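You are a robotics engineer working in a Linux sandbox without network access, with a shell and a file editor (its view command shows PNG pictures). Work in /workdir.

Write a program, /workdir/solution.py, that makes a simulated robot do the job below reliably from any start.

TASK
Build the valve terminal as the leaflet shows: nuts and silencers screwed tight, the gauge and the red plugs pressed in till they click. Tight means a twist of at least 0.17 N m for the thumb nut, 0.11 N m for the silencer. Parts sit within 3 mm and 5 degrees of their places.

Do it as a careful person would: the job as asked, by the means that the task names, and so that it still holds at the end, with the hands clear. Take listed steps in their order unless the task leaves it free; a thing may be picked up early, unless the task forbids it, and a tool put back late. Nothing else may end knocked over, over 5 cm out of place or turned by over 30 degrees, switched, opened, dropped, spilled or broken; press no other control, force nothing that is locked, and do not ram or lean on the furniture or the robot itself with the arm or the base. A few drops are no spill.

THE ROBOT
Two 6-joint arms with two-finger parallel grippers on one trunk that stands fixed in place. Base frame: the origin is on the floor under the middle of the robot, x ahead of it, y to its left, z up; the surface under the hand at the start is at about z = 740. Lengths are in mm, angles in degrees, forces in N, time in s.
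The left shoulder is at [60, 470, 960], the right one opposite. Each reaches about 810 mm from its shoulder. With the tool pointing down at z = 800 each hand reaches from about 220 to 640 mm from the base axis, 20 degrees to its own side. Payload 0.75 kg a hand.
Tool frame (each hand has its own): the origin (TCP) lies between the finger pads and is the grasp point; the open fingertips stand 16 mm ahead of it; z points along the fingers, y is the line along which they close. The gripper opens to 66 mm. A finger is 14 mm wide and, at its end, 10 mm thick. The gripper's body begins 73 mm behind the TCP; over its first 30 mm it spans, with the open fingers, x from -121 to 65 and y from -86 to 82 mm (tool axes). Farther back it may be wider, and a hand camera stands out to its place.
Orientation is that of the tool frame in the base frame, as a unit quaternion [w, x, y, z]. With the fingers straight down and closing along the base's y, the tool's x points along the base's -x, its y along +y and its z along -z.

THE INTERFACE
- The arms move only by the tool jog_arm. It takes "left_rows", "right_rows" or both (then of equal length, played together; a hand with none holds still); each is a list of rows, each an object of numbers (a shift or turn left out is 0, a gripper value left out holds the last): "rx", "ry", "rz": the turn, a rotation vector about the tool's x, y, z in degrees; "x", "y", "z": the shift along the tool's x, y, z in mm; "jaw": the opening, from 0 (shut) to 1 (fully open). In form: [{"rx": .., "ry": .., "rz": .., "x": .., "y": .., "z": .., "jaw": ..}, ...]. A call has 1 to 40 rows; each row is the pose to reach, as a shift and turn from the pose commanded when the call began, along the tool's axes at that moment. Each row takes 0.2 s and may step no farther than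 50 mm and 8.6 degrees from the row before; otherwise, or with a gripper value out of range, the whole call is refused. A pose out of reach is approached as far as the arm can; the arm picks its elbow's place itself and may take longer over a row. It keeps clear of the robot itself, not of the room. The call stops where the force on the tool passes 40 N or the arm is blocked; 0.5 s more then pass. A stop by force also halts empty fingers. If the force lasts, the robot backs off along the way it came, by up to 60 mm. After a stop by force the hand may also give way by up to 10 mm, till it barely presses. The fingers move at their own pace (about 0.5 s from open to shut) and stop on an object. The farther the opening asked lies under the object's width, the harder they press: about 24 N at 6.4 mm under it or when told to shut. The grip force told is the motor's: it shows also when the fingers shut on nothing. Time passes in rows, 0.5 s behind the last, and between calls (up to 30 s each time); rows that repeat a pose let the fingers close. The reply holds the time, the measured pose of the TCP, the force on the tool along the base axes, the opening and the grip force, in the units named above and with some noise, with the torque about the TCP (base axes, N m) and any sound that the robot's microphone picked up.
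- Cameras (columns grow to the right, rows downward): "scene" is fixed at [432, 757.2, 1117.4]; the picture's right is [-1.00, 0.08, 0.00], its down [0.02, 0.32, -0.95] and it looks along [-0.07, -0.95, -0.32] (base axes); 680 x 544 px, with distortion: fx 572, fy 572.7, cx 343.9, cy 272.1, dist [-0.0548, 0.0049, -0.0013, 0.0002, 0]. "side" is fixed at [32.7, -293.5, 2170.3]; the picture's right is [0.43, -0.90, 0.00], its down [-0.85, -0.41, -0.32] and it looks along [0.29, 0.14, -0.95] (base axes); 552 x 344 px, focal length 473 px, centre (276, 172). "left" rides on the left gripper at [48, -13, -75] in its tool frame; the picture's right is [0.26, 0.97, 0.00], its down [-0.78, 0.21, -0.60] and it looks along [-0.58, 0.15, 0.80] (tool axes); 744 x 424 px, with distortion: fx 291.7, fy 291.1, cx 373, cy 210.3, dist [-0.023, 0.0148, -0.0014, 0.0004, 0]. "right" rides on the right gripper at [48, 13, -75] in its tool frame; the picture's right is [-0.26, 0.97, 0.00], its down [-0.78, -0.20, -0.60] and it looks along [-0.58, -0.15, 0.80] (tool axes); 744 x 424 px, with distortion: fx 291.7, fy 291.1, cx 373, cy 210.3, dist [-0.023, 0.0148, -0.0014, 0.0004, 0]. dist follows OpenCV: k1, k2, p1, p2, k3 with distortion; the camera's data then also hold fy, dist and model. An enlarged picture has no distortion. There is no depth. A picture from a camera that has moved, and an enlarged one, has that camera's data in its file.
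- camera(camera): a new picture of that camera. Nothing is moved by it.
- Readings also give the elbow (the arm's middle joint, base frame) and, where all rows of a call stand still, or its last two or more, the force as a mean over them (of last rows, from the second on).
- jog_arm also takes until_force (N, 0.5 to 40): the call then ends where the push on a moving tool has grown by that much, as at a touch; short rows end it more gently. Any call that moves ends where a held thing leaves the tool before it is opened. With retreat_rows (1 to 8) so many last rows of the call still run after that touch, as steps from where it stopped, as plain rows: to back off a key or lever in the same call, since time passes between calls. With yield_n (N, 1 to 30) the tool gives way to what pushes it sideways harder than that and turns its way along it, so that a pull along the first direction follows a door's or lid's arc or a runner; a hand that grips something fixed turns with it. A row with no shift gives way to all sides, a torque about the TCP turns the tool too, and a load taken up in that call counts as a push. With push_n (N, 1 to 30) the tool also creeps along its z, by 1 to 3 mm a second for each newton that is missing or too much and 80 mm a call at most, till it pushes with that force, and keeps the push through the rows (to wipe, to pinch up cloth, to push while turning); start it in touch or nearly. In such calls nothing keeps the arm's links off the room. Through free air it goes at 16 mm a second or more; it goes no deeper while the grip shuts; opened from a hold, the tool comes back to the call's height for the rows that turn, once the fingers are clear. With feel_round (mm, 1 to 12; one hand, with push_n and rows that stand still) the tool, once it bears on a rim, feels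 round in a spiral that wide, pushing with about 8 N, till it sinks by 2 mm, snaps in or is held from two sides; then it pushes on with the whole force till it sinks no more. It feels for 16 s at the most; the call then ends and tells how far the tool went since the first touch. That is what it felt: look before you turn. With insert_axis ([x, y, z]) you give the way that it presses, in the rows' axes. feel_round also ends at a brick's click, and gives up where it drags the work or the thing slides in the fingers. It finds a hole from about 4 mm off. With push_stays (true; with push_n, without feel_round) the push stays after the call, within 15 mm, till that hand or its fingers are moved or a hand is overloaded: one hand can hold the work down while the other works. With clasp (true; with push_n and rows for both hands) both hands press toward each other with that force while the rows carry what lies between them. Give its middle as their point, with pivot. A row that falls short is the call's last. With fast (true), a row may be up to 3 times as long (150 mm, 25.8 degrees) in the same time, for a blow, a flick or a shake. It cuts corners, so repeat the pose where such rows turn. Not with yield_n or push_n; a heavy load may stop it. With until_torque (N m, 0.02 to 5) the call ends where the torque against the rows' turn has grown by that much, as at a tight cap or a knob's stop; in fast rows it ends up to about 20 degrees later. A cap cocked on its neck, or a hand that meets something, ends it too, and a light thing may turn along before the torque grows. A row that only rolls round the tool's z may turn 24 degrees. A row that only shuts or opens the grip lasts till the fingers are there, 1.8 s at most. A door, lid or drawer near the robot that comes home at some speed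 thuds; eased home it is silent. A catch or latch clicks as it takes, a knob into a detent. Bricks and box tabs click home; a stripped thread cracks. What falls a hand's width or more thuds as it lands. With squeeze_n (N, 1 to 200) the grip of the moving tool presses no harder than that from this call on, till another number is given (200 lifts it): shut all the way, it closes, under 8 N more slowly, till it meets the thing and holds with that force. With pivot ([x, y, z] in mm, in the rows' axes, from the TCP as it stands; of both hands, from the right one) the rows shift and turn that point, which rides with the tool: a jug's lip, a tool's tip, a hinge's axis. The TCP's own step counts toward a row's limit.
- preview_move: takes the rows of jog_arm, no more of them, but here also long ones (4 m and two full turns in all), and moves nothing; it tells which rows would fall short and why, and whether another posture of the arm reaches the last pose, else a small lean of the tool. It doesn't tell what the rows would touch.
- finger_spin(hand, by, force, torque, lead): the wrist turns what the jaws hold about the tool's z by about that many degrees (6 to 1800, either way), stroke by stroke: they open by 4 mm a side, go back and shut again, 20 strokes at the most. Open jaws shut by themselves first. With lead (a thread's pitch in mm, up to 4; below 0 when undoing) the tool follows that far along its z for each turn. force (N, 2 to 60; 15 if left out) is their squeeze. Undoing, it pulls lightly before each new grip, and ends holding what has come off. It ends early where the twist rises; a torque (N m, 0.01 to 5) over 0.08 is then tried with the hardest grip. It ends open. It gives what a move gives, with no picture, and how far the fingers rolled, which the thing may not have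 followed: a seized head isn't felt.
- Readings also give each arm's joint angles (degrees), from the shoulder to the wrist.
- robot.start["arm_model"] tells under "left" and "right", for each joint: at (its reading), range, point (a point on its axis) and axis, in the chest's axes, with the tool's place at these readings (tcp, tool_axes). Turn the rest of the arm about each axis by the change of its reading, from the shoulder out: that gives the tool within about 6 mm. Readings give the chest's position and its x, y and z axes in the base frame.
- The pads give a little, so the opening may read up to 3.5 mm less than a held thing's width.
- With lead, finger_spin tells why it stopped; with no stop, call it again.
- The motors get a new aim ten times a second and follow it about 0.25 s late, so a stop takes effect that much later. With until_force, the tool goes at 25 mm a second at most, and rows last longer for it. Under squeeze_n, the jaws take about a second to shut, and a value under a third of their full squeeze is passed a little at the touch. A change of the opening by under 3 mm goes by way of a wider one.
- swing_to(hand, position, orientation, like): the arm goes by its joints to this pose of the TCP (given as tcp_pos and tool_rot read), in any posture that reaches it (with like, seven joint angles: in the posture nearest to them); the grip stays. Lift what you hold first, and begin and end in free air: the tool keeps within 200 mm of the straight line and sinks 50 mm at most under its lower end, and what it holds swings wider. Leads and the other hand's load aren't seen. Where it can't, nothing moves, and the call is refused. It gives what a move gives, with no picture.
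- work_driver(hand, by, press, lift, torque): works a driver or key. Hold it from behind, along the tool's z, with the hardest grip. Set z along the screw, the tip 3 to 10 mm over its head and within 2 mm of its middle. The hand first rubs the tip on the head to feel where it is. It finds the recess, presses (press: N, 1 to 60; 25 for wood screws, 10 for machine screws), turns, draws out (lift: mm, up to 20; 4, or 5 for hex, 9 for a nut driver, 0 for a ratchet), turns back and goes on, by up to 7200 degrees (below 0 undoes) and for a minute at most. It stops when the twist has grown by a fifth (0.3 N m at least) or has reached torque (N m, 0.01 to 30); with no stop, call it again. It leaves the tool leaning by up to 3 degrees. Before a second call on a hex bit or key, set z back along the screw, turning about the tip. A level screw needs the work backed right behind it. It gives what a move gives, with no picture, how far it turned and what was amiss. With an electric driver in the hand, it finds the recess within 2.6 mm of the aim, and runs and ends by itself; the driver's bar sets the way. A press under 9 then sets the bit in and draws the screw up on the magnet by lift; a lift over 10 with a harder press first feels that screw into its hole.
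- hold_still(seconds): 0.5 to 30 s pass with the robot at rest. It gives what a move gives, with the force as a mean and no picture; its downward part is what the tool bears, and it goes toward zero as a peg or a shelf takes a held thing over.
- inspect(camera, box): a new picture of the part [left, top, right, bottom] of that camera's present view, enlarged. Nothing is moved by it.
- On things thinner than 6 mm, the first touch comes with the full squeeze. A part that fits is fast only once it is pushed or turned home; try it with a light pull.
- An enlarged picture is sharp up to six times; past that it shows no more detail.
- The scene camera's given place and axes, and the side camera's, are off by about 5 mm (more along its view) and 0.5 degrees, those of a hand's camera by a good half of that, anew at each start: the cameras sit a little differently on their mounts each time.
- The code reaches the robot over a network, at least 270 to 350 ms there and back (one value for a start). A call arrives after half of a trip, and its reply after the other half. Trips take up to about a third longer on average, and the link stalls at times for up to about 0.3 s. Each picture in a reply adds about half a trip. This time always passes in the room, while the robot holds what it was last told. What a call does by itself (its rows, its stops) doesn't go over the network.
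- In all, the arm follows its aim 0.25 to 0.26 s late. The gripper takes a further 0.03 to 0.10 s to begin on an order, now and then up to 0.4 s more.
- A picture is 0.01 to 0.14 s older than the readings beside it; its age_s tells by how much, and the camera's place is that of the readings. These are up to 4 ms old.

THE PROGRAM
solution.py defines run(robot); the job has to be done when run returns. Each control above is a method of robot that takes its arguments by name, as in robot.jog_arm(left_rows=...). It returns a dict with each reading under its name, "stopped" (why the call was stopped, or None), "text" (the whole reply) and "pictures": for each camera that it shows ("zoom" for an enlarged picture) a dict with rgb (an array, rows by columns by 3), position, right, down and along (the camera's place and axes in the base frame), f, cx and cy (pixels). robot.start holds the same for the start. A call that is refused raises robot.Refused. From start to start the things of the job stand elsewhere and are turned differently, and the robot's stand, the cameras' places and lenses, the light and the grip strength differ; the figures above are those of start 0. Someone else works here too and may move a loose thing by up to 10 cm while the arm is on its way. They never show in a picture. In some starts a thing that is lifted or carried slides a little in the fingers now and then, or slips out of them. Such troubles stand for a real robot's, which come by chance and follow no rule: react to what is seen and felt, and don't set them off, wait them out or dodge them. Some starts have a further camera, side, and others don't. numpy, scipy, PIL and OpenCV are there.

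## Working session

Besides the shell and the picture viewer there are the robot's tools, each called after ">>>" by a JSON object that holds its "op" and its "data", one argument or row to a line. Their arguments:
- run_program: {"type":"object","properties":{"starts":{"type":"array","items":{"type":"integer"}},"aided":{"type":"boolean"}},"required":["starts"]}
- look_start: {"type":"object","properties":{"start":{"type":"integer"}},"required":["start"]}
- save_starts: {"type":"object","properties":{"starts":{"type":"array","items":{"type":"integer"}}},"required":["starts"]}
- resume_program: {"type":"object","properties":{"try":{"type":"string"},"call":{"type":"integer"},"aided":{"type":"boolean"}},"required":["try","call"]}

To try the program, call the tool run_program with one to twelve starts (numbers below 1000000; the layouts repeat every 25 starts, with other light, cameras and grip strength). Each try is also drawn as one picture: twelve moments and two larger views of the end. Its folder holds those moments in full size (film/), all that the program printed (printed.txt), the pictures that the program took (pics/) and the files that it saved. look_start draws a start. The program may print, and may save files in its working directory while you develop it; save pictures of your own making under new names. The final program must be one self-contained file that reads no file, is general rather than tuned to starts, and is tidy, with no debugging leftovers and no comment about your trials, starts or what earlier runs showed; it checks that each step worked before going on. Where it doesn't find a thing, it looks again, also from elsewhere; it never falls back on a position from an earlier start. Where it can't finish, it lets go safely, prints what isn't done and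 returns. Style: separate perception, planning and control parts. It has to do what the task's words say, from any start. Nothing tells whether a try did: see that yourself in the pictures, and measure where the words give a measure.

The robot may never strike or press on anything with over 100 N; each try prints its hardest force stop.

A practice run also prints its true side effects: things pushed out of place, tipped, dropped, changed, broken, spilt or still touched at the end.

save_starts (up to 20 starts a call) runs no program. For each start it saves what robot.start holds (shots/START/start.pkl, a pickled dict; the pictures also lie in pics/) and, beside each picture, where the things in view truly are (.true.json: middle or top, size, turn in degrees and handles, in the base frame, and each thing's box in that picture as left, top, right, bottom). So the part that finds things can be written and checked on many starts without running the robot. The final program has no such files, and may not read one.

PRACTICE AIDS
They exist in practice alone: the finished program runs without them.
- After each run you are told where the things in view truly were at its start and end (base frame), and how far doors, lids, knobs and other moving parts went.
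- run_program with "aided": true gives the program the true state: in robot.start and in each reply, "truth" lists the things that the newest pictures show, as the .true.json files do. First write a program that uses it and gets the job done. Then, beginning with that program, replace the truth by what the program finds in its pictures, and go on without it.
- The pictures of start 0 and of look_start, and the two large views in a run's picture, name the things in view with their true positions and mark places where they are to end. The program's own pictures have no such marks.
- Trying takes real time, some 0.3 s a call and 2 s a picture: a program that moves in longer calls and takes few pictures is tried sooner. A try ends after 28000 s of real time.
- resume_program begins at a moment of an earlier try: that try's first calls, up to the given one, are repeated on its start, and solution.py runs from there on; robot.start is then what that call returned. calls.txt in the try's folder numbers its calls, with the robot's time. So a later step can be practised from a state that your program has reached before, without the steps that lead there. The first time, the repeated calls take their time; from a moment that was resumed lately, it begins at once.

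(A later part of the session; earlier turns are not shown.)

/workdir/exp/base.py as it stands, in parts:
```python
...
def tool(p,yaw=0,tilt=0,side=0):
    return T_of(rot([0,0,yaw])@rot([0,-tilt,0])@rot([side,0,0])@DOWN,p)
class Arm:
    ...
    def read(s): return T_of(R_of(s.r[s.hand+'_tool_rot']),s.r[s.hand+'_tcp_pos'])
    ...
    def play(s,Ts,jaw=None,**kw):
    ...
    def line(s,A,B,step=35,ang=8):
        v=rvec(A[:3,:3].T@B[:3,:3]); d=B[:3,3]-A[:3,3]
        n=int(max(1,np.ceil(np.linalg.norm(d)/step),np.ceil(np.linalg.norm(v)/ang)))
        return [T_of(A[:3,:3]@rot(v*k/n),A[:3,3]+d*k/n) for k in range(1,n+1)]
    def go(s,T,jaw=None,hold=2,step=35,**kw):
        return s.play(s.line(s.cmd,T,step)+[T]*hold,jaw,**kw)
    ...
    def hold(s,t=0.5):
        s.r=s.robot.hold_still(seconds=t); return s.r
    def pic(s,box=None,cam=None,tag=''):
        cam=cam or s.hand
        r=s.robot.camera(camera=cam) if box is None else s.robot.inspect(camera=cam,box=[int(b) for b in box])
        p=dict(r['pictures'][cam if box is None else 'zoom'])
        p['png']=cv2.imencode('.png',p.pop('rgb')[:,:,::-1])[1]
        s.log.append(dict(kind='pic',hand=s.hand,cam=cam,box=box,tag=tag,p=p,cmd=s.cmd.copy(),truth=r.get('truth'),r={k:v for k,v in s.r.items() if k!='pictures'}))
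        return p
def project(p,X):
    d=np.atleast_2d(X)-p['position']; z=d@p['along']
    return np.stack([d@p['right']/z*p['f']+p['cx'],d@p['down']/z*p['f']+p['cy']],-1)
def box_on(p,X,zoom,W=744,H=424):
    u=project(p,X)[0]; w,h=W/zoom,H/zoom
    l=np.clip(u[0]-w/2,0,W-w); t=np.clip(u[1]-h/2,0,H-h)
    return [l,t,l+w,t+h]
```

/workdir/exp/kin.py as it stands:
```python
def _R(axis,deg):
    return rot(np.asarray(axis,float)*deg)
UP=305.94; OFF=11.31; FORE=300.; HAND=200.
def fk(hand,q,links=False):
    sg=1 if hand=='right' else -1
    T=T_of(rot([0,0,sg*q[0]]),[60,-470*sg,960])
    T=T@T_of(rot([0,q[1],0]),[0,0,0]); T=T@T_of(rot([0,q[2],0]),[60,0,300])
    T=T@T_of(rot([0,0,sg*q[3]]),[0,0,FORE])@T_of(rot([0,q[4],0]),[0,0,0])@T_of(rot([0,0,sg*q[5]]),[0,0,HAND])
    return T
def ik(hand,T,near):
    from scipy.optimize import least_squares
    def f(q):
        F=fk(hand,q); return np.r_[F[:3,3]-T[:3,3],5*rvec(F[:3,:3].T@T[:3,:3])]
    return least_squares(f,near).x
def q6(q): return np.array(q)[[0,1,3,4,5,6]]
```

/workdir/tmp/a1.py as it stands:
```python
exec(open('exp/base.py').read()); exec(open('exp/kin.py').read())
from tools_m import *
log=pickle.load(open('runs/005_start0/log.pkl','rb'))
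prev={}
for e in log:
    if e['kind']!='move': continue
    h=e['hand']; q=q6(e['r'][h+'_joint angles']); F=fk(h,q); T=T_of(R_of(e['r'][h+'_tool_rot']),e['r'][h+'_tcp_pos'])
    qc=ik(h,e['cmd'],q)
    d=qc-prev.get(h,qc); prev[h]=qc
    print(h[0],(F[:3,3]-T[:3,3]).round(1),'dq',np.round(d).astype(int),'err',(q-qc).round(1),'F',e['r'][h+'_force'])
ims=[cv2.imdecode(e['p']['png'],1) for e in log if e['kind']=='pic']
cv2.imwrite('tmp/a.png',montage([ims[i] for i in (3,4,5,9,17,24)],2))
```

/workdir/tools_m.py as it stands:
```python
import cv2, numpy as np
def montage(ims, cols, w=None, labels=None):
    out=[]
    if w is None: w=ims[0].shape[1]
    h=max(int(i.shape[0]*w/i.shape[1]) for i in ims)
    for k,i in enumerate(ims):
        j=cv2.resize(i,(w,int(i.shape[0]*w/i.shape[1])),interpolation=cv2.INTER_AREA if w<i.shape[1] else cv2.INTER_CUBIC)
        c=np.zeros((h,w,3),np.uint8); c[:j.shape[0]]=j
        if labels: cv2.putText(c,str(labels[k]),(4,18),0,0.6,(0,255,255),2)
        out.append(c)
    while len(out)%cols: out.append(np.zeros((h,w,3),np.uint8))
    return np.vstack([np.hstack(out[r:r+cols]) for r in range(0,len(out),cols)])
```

View /workdir/tmp/a.png

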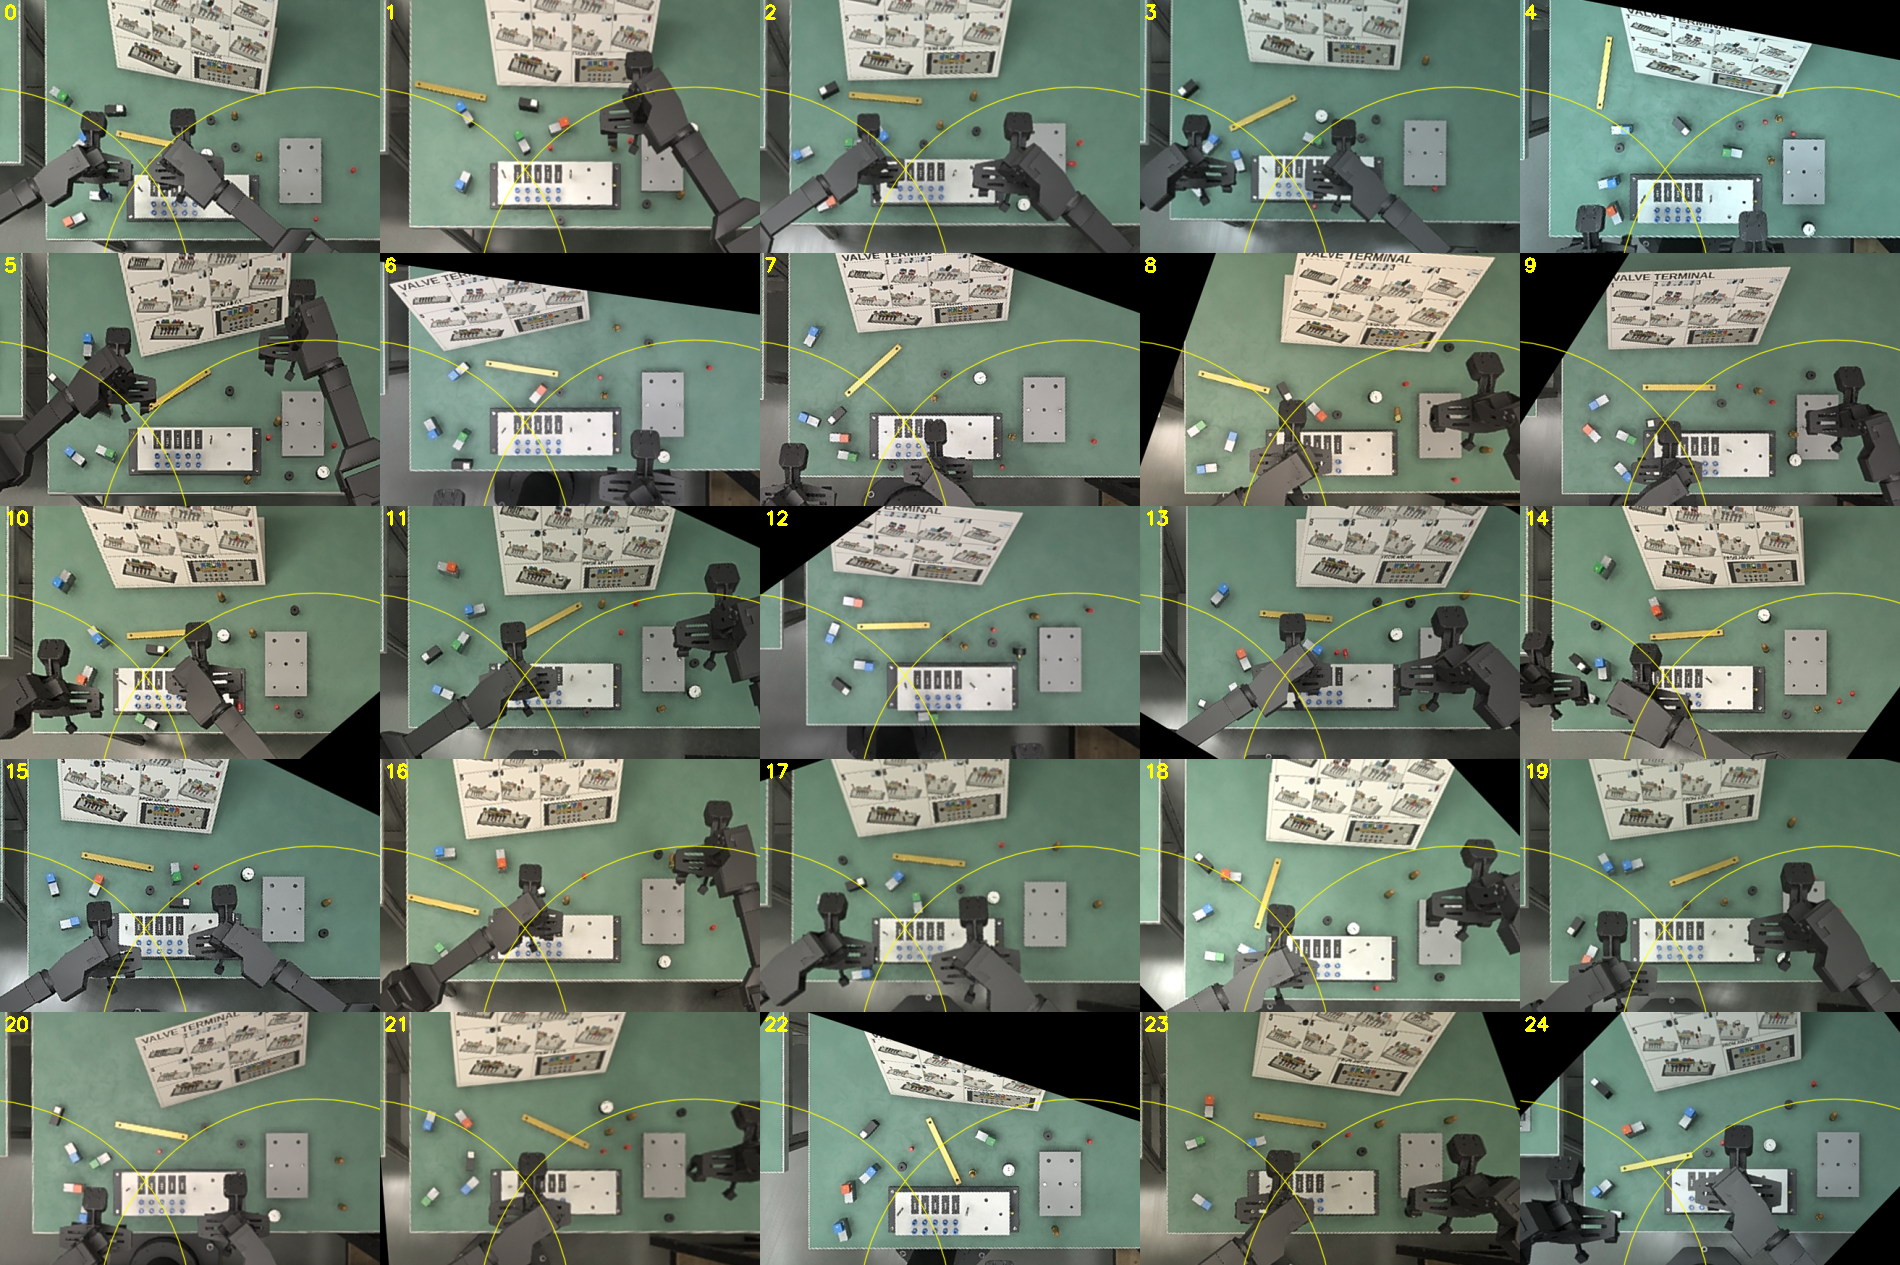

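```bash
cd /workdir; echo $PYTHONPATH; cat > py <<'E'
#!/bin/bash
cd /workdir; PYTHONPATH=$PYTHONPATH:/workdir exec python3 "$@"
E
chmod +x py; ./py tmp/a1.py
```

```text
l [ 0.6 -0.1  0.1] dq [0 0 0 0 0 0] err [-0.8  0.6  0.3  0.7 -0.7 -0.5] F [13.3, -5.4, 2.9]
r [ 0.6  0.2 -0. ] dq [0 0 0 0 0 0] err [-0.8  1.  -0.1  0.5 -0.1 -0.9] F [11.7, 3.6, 5.3]
r [-0.3  0.2 -0.9] dq [ 30  45 -17   0 -29  30] err [-0.2 -0.2  0.2  0.1  0.4 -0.3] F [-9.5, -11.5, 0.7]
r [ 0.2  0.3 -0.2] dq [  7   0 -12  -1  -7   7] err [-0.1 -0.4  0.5 -0.1  0.1 -0.1] F [-5.5, -7.1, 1.0]
r [-0.1  0.5 -0.8] dq [ -2  15 -15   1  18  42] err [ 0.4 -0.6  0.7 -0.1 -0.3 -0.2] F [-13.3, -15.8, -0.5]
r [ 0.1  0.6 -0.4] dq [  9 -24  40  -6 -38  13] err [-0.3  1.4 -0.5  0.3  0.3 -0.5] F [7.9, 13.9, -3.3]
r [-0.5  0.3 -0.8] dq [ -8   8 -12   6  26  33] err [ 0.  -0.4  0.2 -0.   0.1 -0.4] F [-10.0, -10.8, 0.1]
r [ 0.7  0.3 -0.4] dq [ -3  -1 -12   7   5  -6] err [ 0.   0.3  0.4 -0.3 -0.1  0.2] F [-8.5, -7.3, -3.6]
r [ 0.5  0.4 -0.2] dq [  0  10 -18  -7  15 -42] err [-0.1 -0.3 -0.1  0.1  0.4  0.3] F [-13.0, -15.6, -4.2]
r [-0.   0.4 -0.7] dq [  0 -28  42  -5 -27   2] err [-0.   1.4 -0.1  0.3 -0.2 -0.5] F [9.3, 10.8, -0.6]
r [ 0.7  0.  -0.3] dq [  7  25 -44   5  31 -40] err [-0.1 -0.2 -0.  -0.1  0.1  0.3] F [-7.7, -12.4, -2.2]
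r [ 0.2  0.8 -0.3] dq [ -7 -16  33  -2 -26  -6] err [ 0.3  1.2 -0.3 -0.1  0.4  0.2] F [10.7, 13.8, -1.6]
r [ 0.5  0.3 -0.1] dq [ -5   7 -12   2  13 -51] err [ 0.3 -0.6  0.5 -0.  -0.2  0.5] F [-12.7, -11.4, -2.8]
r [ 0.1  0.1 -0.5] dq [ 14   5   3 -21 -23  26] err [-0.1 -0.4 -0.7  0.1  1.  -0.3] F [-2.5, -3.2, 3.3]
r [ 0.4  0.1 -0.1] dq [-10 -12  12  21  15 -66] err [ 0.2  1.3 -0.6 -0.1  0.1  0.1] F [10.6, 11.8, -3.5]
r [ 0.4 -0.  -0.5] dq [ 1 -5  9 -3 -8  3] err [-0.1  1.  -0.4  0.1  0.4 -0.1] F [11.0, 9.9, -1.9]
r [ 0.4  0.1 -0.3] dq [ -1   9 -20   3  15  42] err [-0.  -0.5  0.4  0.1  0.1 -0.4] F [-10.8, -10.9, -2.4]
r [0.7 0.3 0.1] dq [ -7   4   8  14 -23 -15] err [ 0.3 -0.1 -1.2 -0.3  0.8  0.5] F [2.5, 1.7, 5.5]
r [ 0.1  0.  -0.7] dq [ 16  11 -30 -14  29  70] err [-0.  -0.4  0.1 -0.3  0.2 -0. ] F [-10.6, -18.4, -2.0]
r [ 0.3  0.3 -0.2] dq [-2 -7  3  3 -7 -3] err [ 0.2  2.  -1.  -0.3  0.8  0.4] F [11.1, 15.3, 1.2]
r [ 0.2  0.3 -0.3] dq [-38 -48  41  -3  18 -37] err [-0.1  1.1 -0.   0.7 -0.6 -0.2] F [10.4, 5.1, 4.2]
l [ 0.  -0.6 -0.4] dq [ 40  57 -54   0  -3  40] err [-0.1 -0.8  0.6  0.2 -0.3 -0.1] F [-13.7, 20.2, -4.8]
l [-0.1 -0.5 -0.9] dq [-3  0 -4 -1  0 -3] err [ 0.1 -0.2 -0.3  0.   0.3  0.2] F [-15.5, 20.5, -5.6]
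l [-0.3 -0.6 -0.5] dq [ -3   5  11   1 -13 -48] err [ 0.1 -0.  -1.3 -0.   0.5  0.2] F [2.2, -4.6, 5.2]
l [ 0.7 -0.1 -0.6] dq [  0  -3   6 -13 -25   7] err [-0.2  2.1 -0.7  0.5  0.4 -0.6] F [17.3, -19.4, -3.1]
l [ 0.4 -0.5  0. ] dq [  2   5 -15  13  32 -50] err [-0.2 -1.   0.7 -0.1 -0.3  0.5] F [-14.5, 21.1, -2.6]
l [ 0.3 -0.4 -1.1] dq [ 0  1 -8 -6 -3  1] err [-0.1  0.1 -1.3  0.   1.3 -0.1] F [-16.4, 22.8, -4.2]
l [-0.  -0.7 -0.6] dq [  6 -16  25   6   0  50] err [-0.2  1.7 -0.5 -0.5  0.2 -0.1] F [12.0, -19.7, 0.0]
l [ 0.1 -0.2 -0.7] dq [ -3  15 -29  -7   3  -3] err [-0.1 -0.2 -0.9  0.5  1.  -0.3] F [-16.3, 25.1, -6.3]
l [ 0.2  0.1 -0.8] dq [  3 -12  36   7 -13  47] err [ 0.   1.7 -0.2 -0.4  0.2  0. ] F [9.7, -15.9, -3.1]
l [-0.2 -0.4 -0.9] dq [-4 -2 -7  3  3 -5] err [ 0.3  1.4  1.  -0.2 -0.1  0.3] F [0.5, -1.2, -8.0]
l [-0.1 -0.5 -0.4] dq [ -1  18 -24  -3  12  45] err [-0.  -0.8  0.9  0.  -0.3 -0.3] F [-17.2, 23.3, -2.3]
l [ 0.3 -0.3  0. ] dq [  1 -14  13   5 -12   0] err [-0.3  1.8 -0.7 -0.2  0.3 -0.2] F [15.1, -20.2, 1.1]
l [-0.2 -0.3 -0.5] dq [ 1 -2  6 -5  9 47] err [ 0.3  1.8 -0.3  0.  -0.3  0.1] F [11.2, -16.3, -2.8]
l [ 0.1 -0.5 -0.3] dq [  0   0   4  13 -21  -5] err [ 0.1  1.4 -0.1 -0.4  0.1  0.5] F [12.4, -17.9, -2.0]
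l [ 0.4 -0.4 -0.2] dq [ -1   3   4 -13  11 -40] err [-0.2 -0.6 -0.3  0.2  0.   0. ] F [3.8, -4.3, 4.9]
l [ 0.5 -0.3 -0.3] dq [ 0  0  1  6 -8 -3] err [-0.  -0.4 -0.8 -0.1  0.4  0.4] F [-1.9, 1.5, 4.6]
l [ 0.4 -0.  -0.3] dq [  0   7 -28  -6  28 -42] err [-0.5 -0.7  0.6  0.4 -0.4  0.2] F [-14.8, 22.8, -4.5]
l [ 0.5 -0.1 -0.2] dq [  3 -11  34   1 -32   2] err [-0.2  2.  -1.  -0.2  0.6 -0.1] F [11.9, -18.8, -3.7]
l [ 0.4 -0.3 -0.4] dq [-42 -53  29  -1  33 -42] err [-0.4  0.4  0.7  0.9 -0.  -0.2] F [1.4, -1.1, -8.4]
```

View /workdir/tmp/a.png

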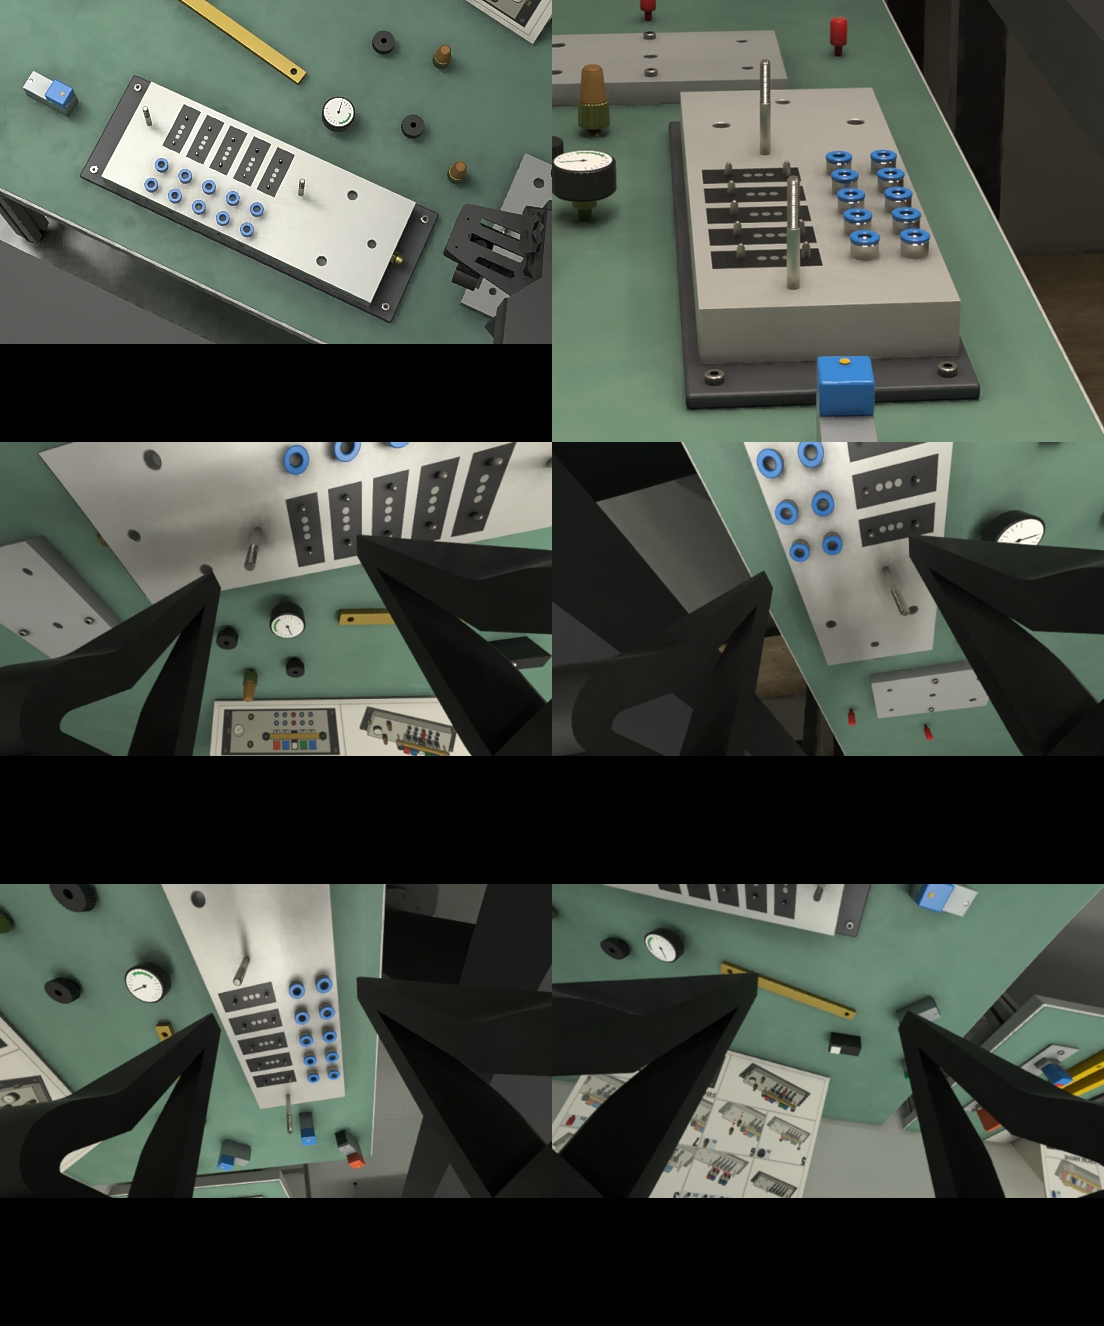

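```bash
cd /workdir; cat > tmp/a2.py <<'E'
exec(open('exp/base.py').read())
from tools_m import *
log=pickle.load(open('runs/005_start0/log.pkl','rb'))
pics=[e for e in log if e['kind']=='pic']
def rect(p,z,x0,x1,y0,y1,s):
    im=cv2.imdecode(p['png'],1)
    xs=np.arange(x1,x0,-1/s);ys=np.arange(y1,y0,-1/s)
    X,Y=np.meshgrid(xs,ys,indexing='ij'); u=project(p,np.stack([X,Y,np.full_like(X,z)],-1).reshape(-1,3)).reshape(X.shape+(2,)).astype('f4')
    o=cv2.remap(im,u[...,0],u[...,1],cv2.INTER_CUBIC)
    for x in range(x0,x1,20): cv2.putText(o,str(x),(0,int((x1-x)*s)+4),0,0.4,(0,255,255)); cv2.line(o,(28,int((x1-x)*s)),(40,int((x1-x)*s)),(0,255,255))
    for y in range(y0,y1,20): cv2.putText(o,str(y),(int((y1-y)*s)-10,12),0,0.4,(0,255,255)); cv2.line(o,(int((y1-y)*s),14),(int((y1-y)*s),24),(0,255,255))
    return o
a=rect(pics[3]['p'],770,280,480,-300,100,4)
b=cv2.resize(cv2.imdecode(pics[4]['p']['png'],1),None,fx=1.5,fy=1.5,interpolation=cv2.INTER_CUBIC)
print({k:v for k,v in pics[4]['p'].items() if k!='png'})
cv2.imwrite('tmp/a.png',a);cv2.imwrite('tmp/b.png',b)
E
./py tmp/a2.py
```

```text
{'position': array([ 432. ,  757.2, 1117.4]), 'right': array([-1.  ,  0.08,  0.  ]), 'down': array([ 0.02,  0.32, -0.95]), 'along': array([-0.07, -0.95, -0.32]), 'f': 2223.2, 'cx': 257.5, 'cy': 124.6, 'age_s': 0.088}
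```

View /workdir/tmp/a.png

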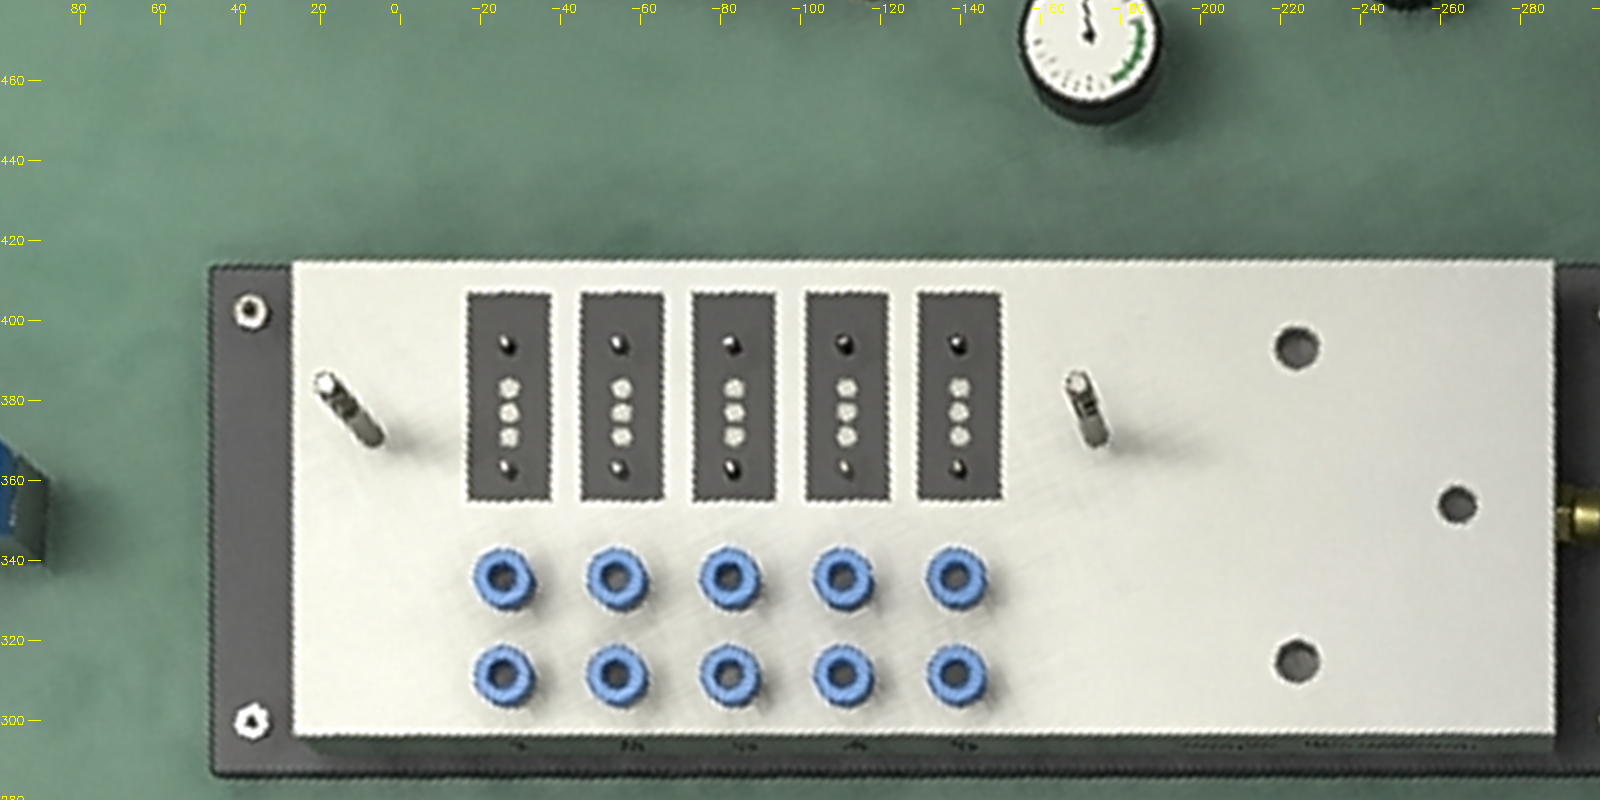

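View /workdir/tmp/b.png

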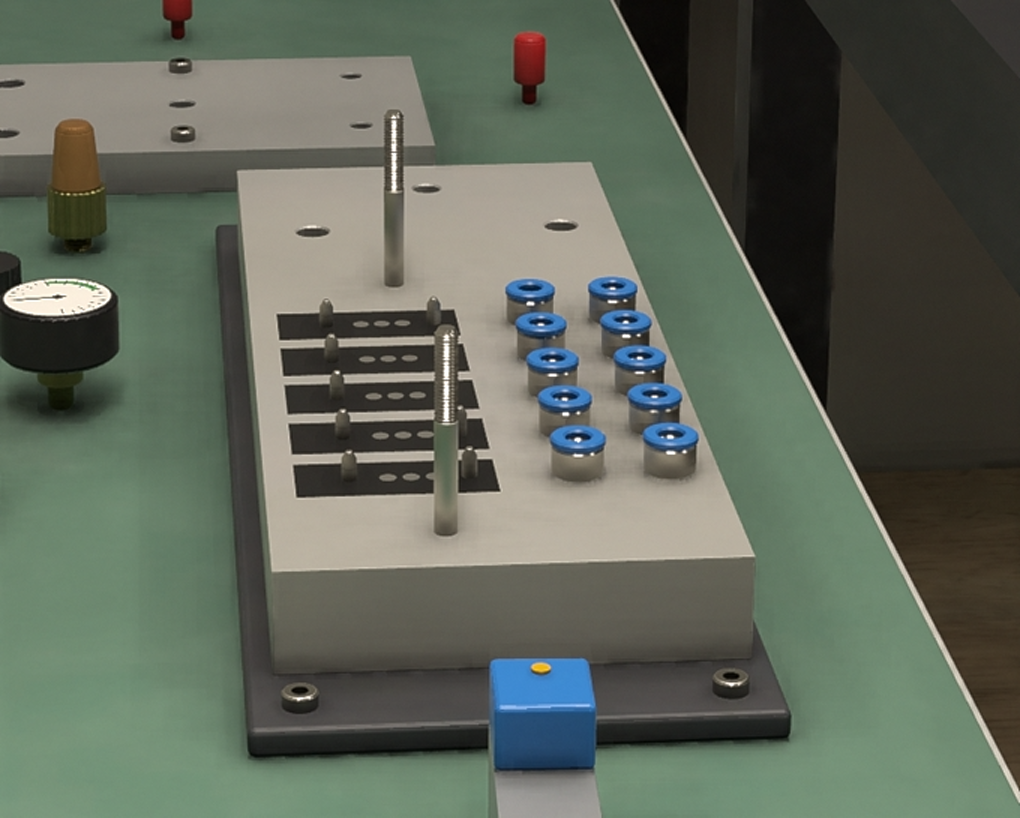

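```bash
cd /workdir; cat > exp/e2.py <<'E'
def run(robot):
    log=[]; L=Arm(robot,'left',log); R=Arm(robot,'right',log)
    sc=robot.start['pictures']['scene']
    try:
        L.go(tool([300,450,1080]))
        R.go(tool([400,-150,900]),hold=3)
        R.pic(box_on(sc,[420,-150,990],2.6,680,544),cam='scene',tag='g0')
        R.pic(box_on(sc,[400,-150,930],6,680,544),cam='scene',tag='g0z')
        R.go(tool([400,-150,900],90),hold=3)
        R.pic(box_on(sc,[400,-150,990],2.6,680,544),cam='scene',tag='g90')
        R.pic(box_on(sc,[400,-150,930],5,680,544),cam='scene',tag='g90z')
        R.go(tool([400,-150,900],90),jaw=0.2,hold=3)
        R.pic(box_on(sc,[400,-150,930],5,680,544),cam='scene',tag='g90c')
        R.go(tool([450,-520,850],-20,-25),jaw=1,hold=3)
        for j in (1,0.8,0.55,0.35,0.18,0):
            R.go(R.cmd,jaw=j,hold=4); R.pic(tag='jaw')
        R.go(R.cmd,jaw=1,hold=3)
        def look(A,X,yaw,tilt,dist,zoom,tag):
            T=tool([0,0,0],yaw,tilt); T[:3,3]=np.array(X)-T[:3,2]*dist
            A.go(T,hold=4); p=A.pic(tag='cal'); A.pic(box_on(p,X,zoom),tag=tag)
        look(R,[425,-581,754],-17,45,80,5,'plug')
        R.go(tool([400,-400,900],20,20))
        look(R,[576,-253,762],10,50,100,4.5,'sil')
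        look(R,[567,-186,750],25,45,100,5,'nut')
        look(R,[464,-177,757],35,45,110,4,'gauge')
        look(R,[464,-177,757],35,5,80,4,'gauge')
        look(R,[400,-83,780],70,30,130,2,'man')
        look(R,[380,-220,780],30,25,100,2,'man')
        look(R,[440,-440,755],0,10,150,1.6,'rack')
        R.go(tool([300,-400,1000]))
        L.go(tool([450,250,900],-30,30))
        look(L,[631,228,763],-25,50,100,3,'valve')
        look(L,[592,78,757],-40,50,110,3.5,'blank')
        look(L,[500,168,763],-30,10,80,3,'valve')
        look(L,[530,60,745],-40,30,100,3.5,'bar')
        # friction
        T0=tool([420,100,860],-45)
        L.go(T0,hold=3)
        for ax in (2,0):
            for d in list(range(-2,-21,-2))+list(range(-17,21,3))+[15,10,5,0]:
                T=T0.copy(); T[ax,3]+=d; L.play([T,T])
        for t in range(4): L.hold(1.0); log.append(dict(kind='hold',r={k:v for k,v in L.r.items() if k!='pictures'}))
    finally:
        pickle.dump(log,open('log.pkl','wb'))
E
cat exp/base.py exp/e2.py > solution.py
```

```text
(no output)
```

>>> {"op": "run_program", "data": {
  "starts": [0]
}}

```text
start 0: the program ran to its end; ended at 169 s after 121 calls; force stops 0; side effects: none; picture: runs/006_start0/film.png
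truly, at the start (base frame, mm): solenoid valve middle [500.0, 168.0, 763.0], turned -135.0 degrees; solenoid valve middle [631.0, 228.0, 763.0], turned 145.0 degrees; blanking block middle [592.0, 78.0, 757.0], turned -179.0 degrees; solenoid valve middle [353.0, 120.0, 763.0], turned 177.0 degrees; solenoid valve middle [286.0, 188.0, 763.0], turned 26.0 degrees; clamp bar middle [512.0, -22.0, 745.0], turned -102.0 degrees; thumb nut middle [567.0, -186.0, 749.0], turned -127.0 degrees; silencer middle [462.0, -319.0, 762.0], turned -109.0 degrees; blanking plug middle [425.0, -581.0, 754.0], turned -32.0 degrees; thumb nut middle [491.0, -255.0, 749.0], turned -67.0 degrees; silencer middle [576.0, -253.0, 762.0], turned -167.0 degrees; blanking plug middle [290.0, -478.0, 754.0], turned -148.0 degrees; pressure gauge middle [464.0, -177.0, 757.0], turned 143.0 degrees
truly, at the end (base frame, mm): solenoid valve middle [500.0, 168.0, 763.0], turned -135.0 degrees; solenoid valve middle [631.0, 228.0, 763.0], turned 145.0 degrees; blanking block middle [592.0, 78.0, 757.0], turned -179.0 degrees; solenoid valve middle [353.0, 120.0, 763.0], turned 177.0 degrees; solenoid valve middle [286.0, 188.0, 763.0], turned 26.0 degrees; clamp bar middle [512.0, -22.0, 745.0], turned -102.0 degrees; thumb nut middle [567.0, -186.0, 749.0], turned -127.0 degrees; silencer middle [462.0, -319.0, 762.0], turned -109.0 degrees; thumb nut middle [491.0, -255.0, 749.0], turned -67.0 degrees; silencer middle [576.0, -253.0, 762.0], turned -167.0 degrees; blanking plug middle [290.0, -478.0, 754.0], turned -148.0 degrees; pressure gauge middle [464.0, -177.0, 757.0], turned 143.0 degrees; light sensor middle [554.0, 452.0, 770.0], turned -90.0 degrees; reflector middle [609.0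, 452.0, 773.0], turned -90.0 degrees
```

```bash
cd /workdir; cat > tmp/a3.py <<'E'
exec(open('exp/base.py').read()); exec(open('exp/kin.py').read())
from tools_m import *
log=pickle.load(open('runs/006_start0/log.pkl','rb'))
pics=[e for e in log if e['kind']=='pic']
g=lambda f:[cv2.imdecode(e['p']['png'],1) for e in pics if f(e['tag'])]
br=lambda i:(255*(i/255.)**0.6).astype('u1')
cv2.imwrite('tmp/a.png',montage([br(i) for i in g(lambda t:t[:2] in('g0','g9'))],3,600))
cv2.imwrite('tmp/b.png',montage(g(lambda t:t[:2] not in('g0','g9','ca','ja')),3,600))
for e in [e for e in log if e['kind']!='pic'][-58:]:
    h='left'; q=q6(e['r'][h+'_joint angles'])
    if e['kind']=='move': qc=ik(h,e['cmd'],q); c=e['cmd'][:3,3]
    print(c[[0,2]],(e['r'][h+'_tcp_pos']-c).round(1),(q-qc).round(1)[[0,1,2,4]],e['r'][h+'_force'])
E
./py tmp/a3.py
```

```text
[420. 858.] [-43.7  -0.2  42.2] [ 2.6 -3.6 -1.6 12.1] [-7.0, 7.6, 1.4]
[420. 856.] [-43.2  -1.3  44. ] [ 2.7 -3.6 -1.7 12.1] [-0.6, 0.6, 3.9]
[420. 854.] [-42.5  -2.2  44.2] [ 2.7 -3.7 -1.8 11.9] [3.7, -4.0, 5.7]
[420. 852.] [-42.5  -2.4  45.2] [ 2.7 -3.8 -1.8 11.9] [1.9, -3.5, 6.5]
[420. 850.] [-42.7  -2.4  45.4] [ 2.7 -3.9 -1.8 12.1] [1.4, -2.7, 6.0]
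[420. 848.] [-43.4  -1.8  44.7] [ 2.7 -4.  -1.4 11.9] [3.0, -2.4, 5.5]
[420. 846.] [-43.4  -1.5  44.7] [ 2.7 -4.1 -1.2 11.7] [3.0, -1.8, 6.3]
[420. 844.] [-43.3  -1.6  45. ] [ 2.7 -4.1 -1.2 11.6] [3.2, -2.8, 5.5]
[420. 842.] [-43.2  -1.7  45.2] [ 2.7 -4.2 -1.1 11.7] [2.8, -3.9, 5.7]
[420. 840.] [-43.8  -1.3  45. ] [ 2.7 -4.4 -0.9 11.6] [3.0, -4.3, 5.8]
[420. 843.] [-44.1  -0.9  41.6] [ 2.7 -4.  -0.6 11.2] [-3.4, 4.7, 1.6]
[420. 846.] [-44.7  -0.2  38.6] [ 2.7 -3.8 -0.4 11.2] [-11.7, 13.2, -1.3]
[420. 849.] [-45.2   0.4  37. ] [ 2.7 -3.6 -0.6 11.3] [-12.6, 13.3, -2.3]
[420. 852.] [-45.1  -0.1  36.9] [ 2.7 -3.3 -1.  11.6] [-11.5, 13.7, -3.0]
[420. 855.] [-45.2   0.1  34.9] [ 2.7 -3.1 -1.  11.6] [-9.6, 10.9, -4.3]
[420. 858.] [-45.6   0.5  33.4] [ 2.7 -2.9 -1.  11.6] [-9.9, 10.9, -3.4]
[420. 861.] [-45.   -0.3  33.9] [ 2.7 -2.6 -1.5 12. ] [-10.2, 11.5, -4.3]
[420. 864.] [-44.4  -0.8  33.3] [ 2.7 -2.4 -1.8 12. ] [-9.6, 10.7, -4.2]
[420. 867.] [-44.3  -1.   32.4] [ 2.7 -2.2 -2.  12. ] [-9.2, 10.3, -4.8]
[420. 870.] [-43.8  -1.2  32.2] [ 2.7 -2.  -2.3 12.2] [-9.7, 10.4, -6.1]
[420. 873.] [-44.2  -0.7  29.6] [ 2.7 -1.8 -2.1 12. ] [-5.3, 5.3, -5.0]
[420. 876.] [-44.1  -1.1  28.6] [ 2.7 -1.6 -2.3 12. ] [-8.2, 8.0, -6.5]
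[420. 879.] [-43.9  -1.3  28.8] [ 2.7 -1.4 -2.7 12.3] [-6.7, 8.3, -5.9]
[420. 875.] [-42.8  -2.2  33. ] [ 2.7 -1.6 -3.  12.5] [4.9, -7.3, 1.0]
[420. 870.] [-42.3  -3.   35.4] [ 2.7 -2.1 -2.9 12.4] [8.6, -9.5, 3.6]
[420. 865.] [-41.9  -3.2  38.2] [ 2.7 -2.4 -2.8 12.3] [7.2, -7.3, 2.9]
[420. 860.] [-43.5  -1.1  36.2] [ 2.7 -2.8 -1.8 11.9] [8.1, -10.0, 3.2]
[418. 860.] [-42.6  -0.3  34.4] [ 2.6 -2.5 -1.9 12. ] [10.8, -10.4, 3.0]
[416. 860.] [-42.4   0.8  32.1] [ 2.5 -2.2 -1.8 11.9] [10.0, -10.6, 0.5]
[414. 860.] [-42.4  -0.2  31.2] [ 2.6 -2.  -2.1 12.1] [12.8, -13.8, 2.0]
[412. 860.] [-42.2  -0.1  29.8] [ 2.6 -1.7 -2.3 12.3] [13.0, -14.1, 0.6]
[410. 860.] [-41.5   0.1  28.7] [ 2.5 -1.5 -2.5 12.3] [14.8, -15.3, 0.3]
[408. 860.] [-42.    1.1  26.1] [ 2.5 -1.3 -2.3 12.3] [15.6, -17.8, -1.8]
[406. 860.] [-42.1   0.8  24.9] [ 2.6 -1.1 -2.5 12.3] [16.0, -17.9, -1.5]
[404. 860.] [-42.    0.6  25.5] [ 2.5 -1.  -2.7 12.5] [16.5, -17.6, -2.4]
[402. 860.] [-41.7   1.1  26. ] [ 2.5 -1.2 -2.6 12.5] [15.9, -18.2, -1.5]
[400. 860.] [-41.3   1.2  27.1] [ 2.5 -1.2 -2.7 12.6] [15.1, -17.7, -1.1]
[403. 860.] [-44.4   1.1  27.3] [ 2.7 -1.6 -1.9 12.3] [5.2, -6.9, -4.3]
[406. 860.] [-46.2  -0.4  29.6] [ 3.  -2.  -1.7 12.1] [-5.8, 6.8, -6.4]
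[409. 860.] [-45.9  -0.2  32. ] [ 2.9 -2.4 -1.5 12. ] [-8.5, 9.2, -4.8]
[412. 860.] [-44.7  -1.1  36.1] [ 2.9 -2.8 -1.7 12. ] [-10.7, 13.5, -4.3]
[415. 860.] [-45.   -0.6  38.3] [ 2.8 -3.2 -1.5 11.8] [-9.4, 10.2, -1.7]
[418. 860.] [-45.7  -1.2  41.1] [ 3.  -3.6 -1.3 11.9] [-14.0, 16.5, -2.1]
[421. 860.] [-45.   -1.6  40.6] [ 2.9 -3.5 -1.4 11.8] [-15.3, 15.9, -2.2]
[424. 860.] [-45.7  -1.9  39.2] [ 2.9 -3.4 -1.3 11.7] [-15.6, 16.5, -3.5]
[427. 860.] [-45.4  -2.5  39.3] [ 2.9 -3.4 -1.3 11.5] [-15.2, 16.7, -1.8]
[430. 860.] [-45.9  -2.3  39. ] [ 2.9 -3.4 -1.1 11.4] [-16.1, 16.3, -2.4]
[433. 860.] [-46.3  -2.3  37.5] [ 2.9 -3.4 -0.9 11.3] [-16.0, 16.3, -3.4]
[436. 860.] [-47.1  -2.4  37.4] [ 3.  -3.5 -0.6 11.1] [-16.7, 17.0, -2.7]
[439. 860.] [-46.4  -2.6  37.6] [ 2.9 -3.4 -0.7 11.2] [-15.5, 16.9, -1.7]
[435. 860.] [-42.9  -1.8  37.1] [ 2.6 -2.9 -1.7 11.6] [7.7, -8.2, 4.8]
[430. 860.] [-43.1  -0.4  30.8] [ 2.6 -2.1 -1.8 11.7] [12.8, -12.4, 1.8]
[425. 860.] [-43.6   0.4  25.6] [ 2.6 -1.5 -1.9 12. ] [15.1, -17.7, -0.3]
[420. 860.] [-42.8   0.5  25.1] [ 2.6 -1.1 -2.4 12.4] [18.1, -18.4, -0.7]
[420. 860.] [-43.1   0.5  25.3] [ 2.6 -1.2 -2.3 12.4] [14.9, -16.5, -1.8]
[420. 860.] [-43.3   0.6  25.5] [ 2.6 -1.3 -2.3 12.4] [14.1, -15.0, -2.0]
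[420. 860.] [-43.6   0.7  25.7] [ 2.6 -1.3 -2.2 12.4] [13.5, -13.1, -1.8]
[420. 860.] [-43.7   0.6  25.9] [ 2.6 -1.4 -2.1 12.3] [14.0, -15.2, -2.0]
```

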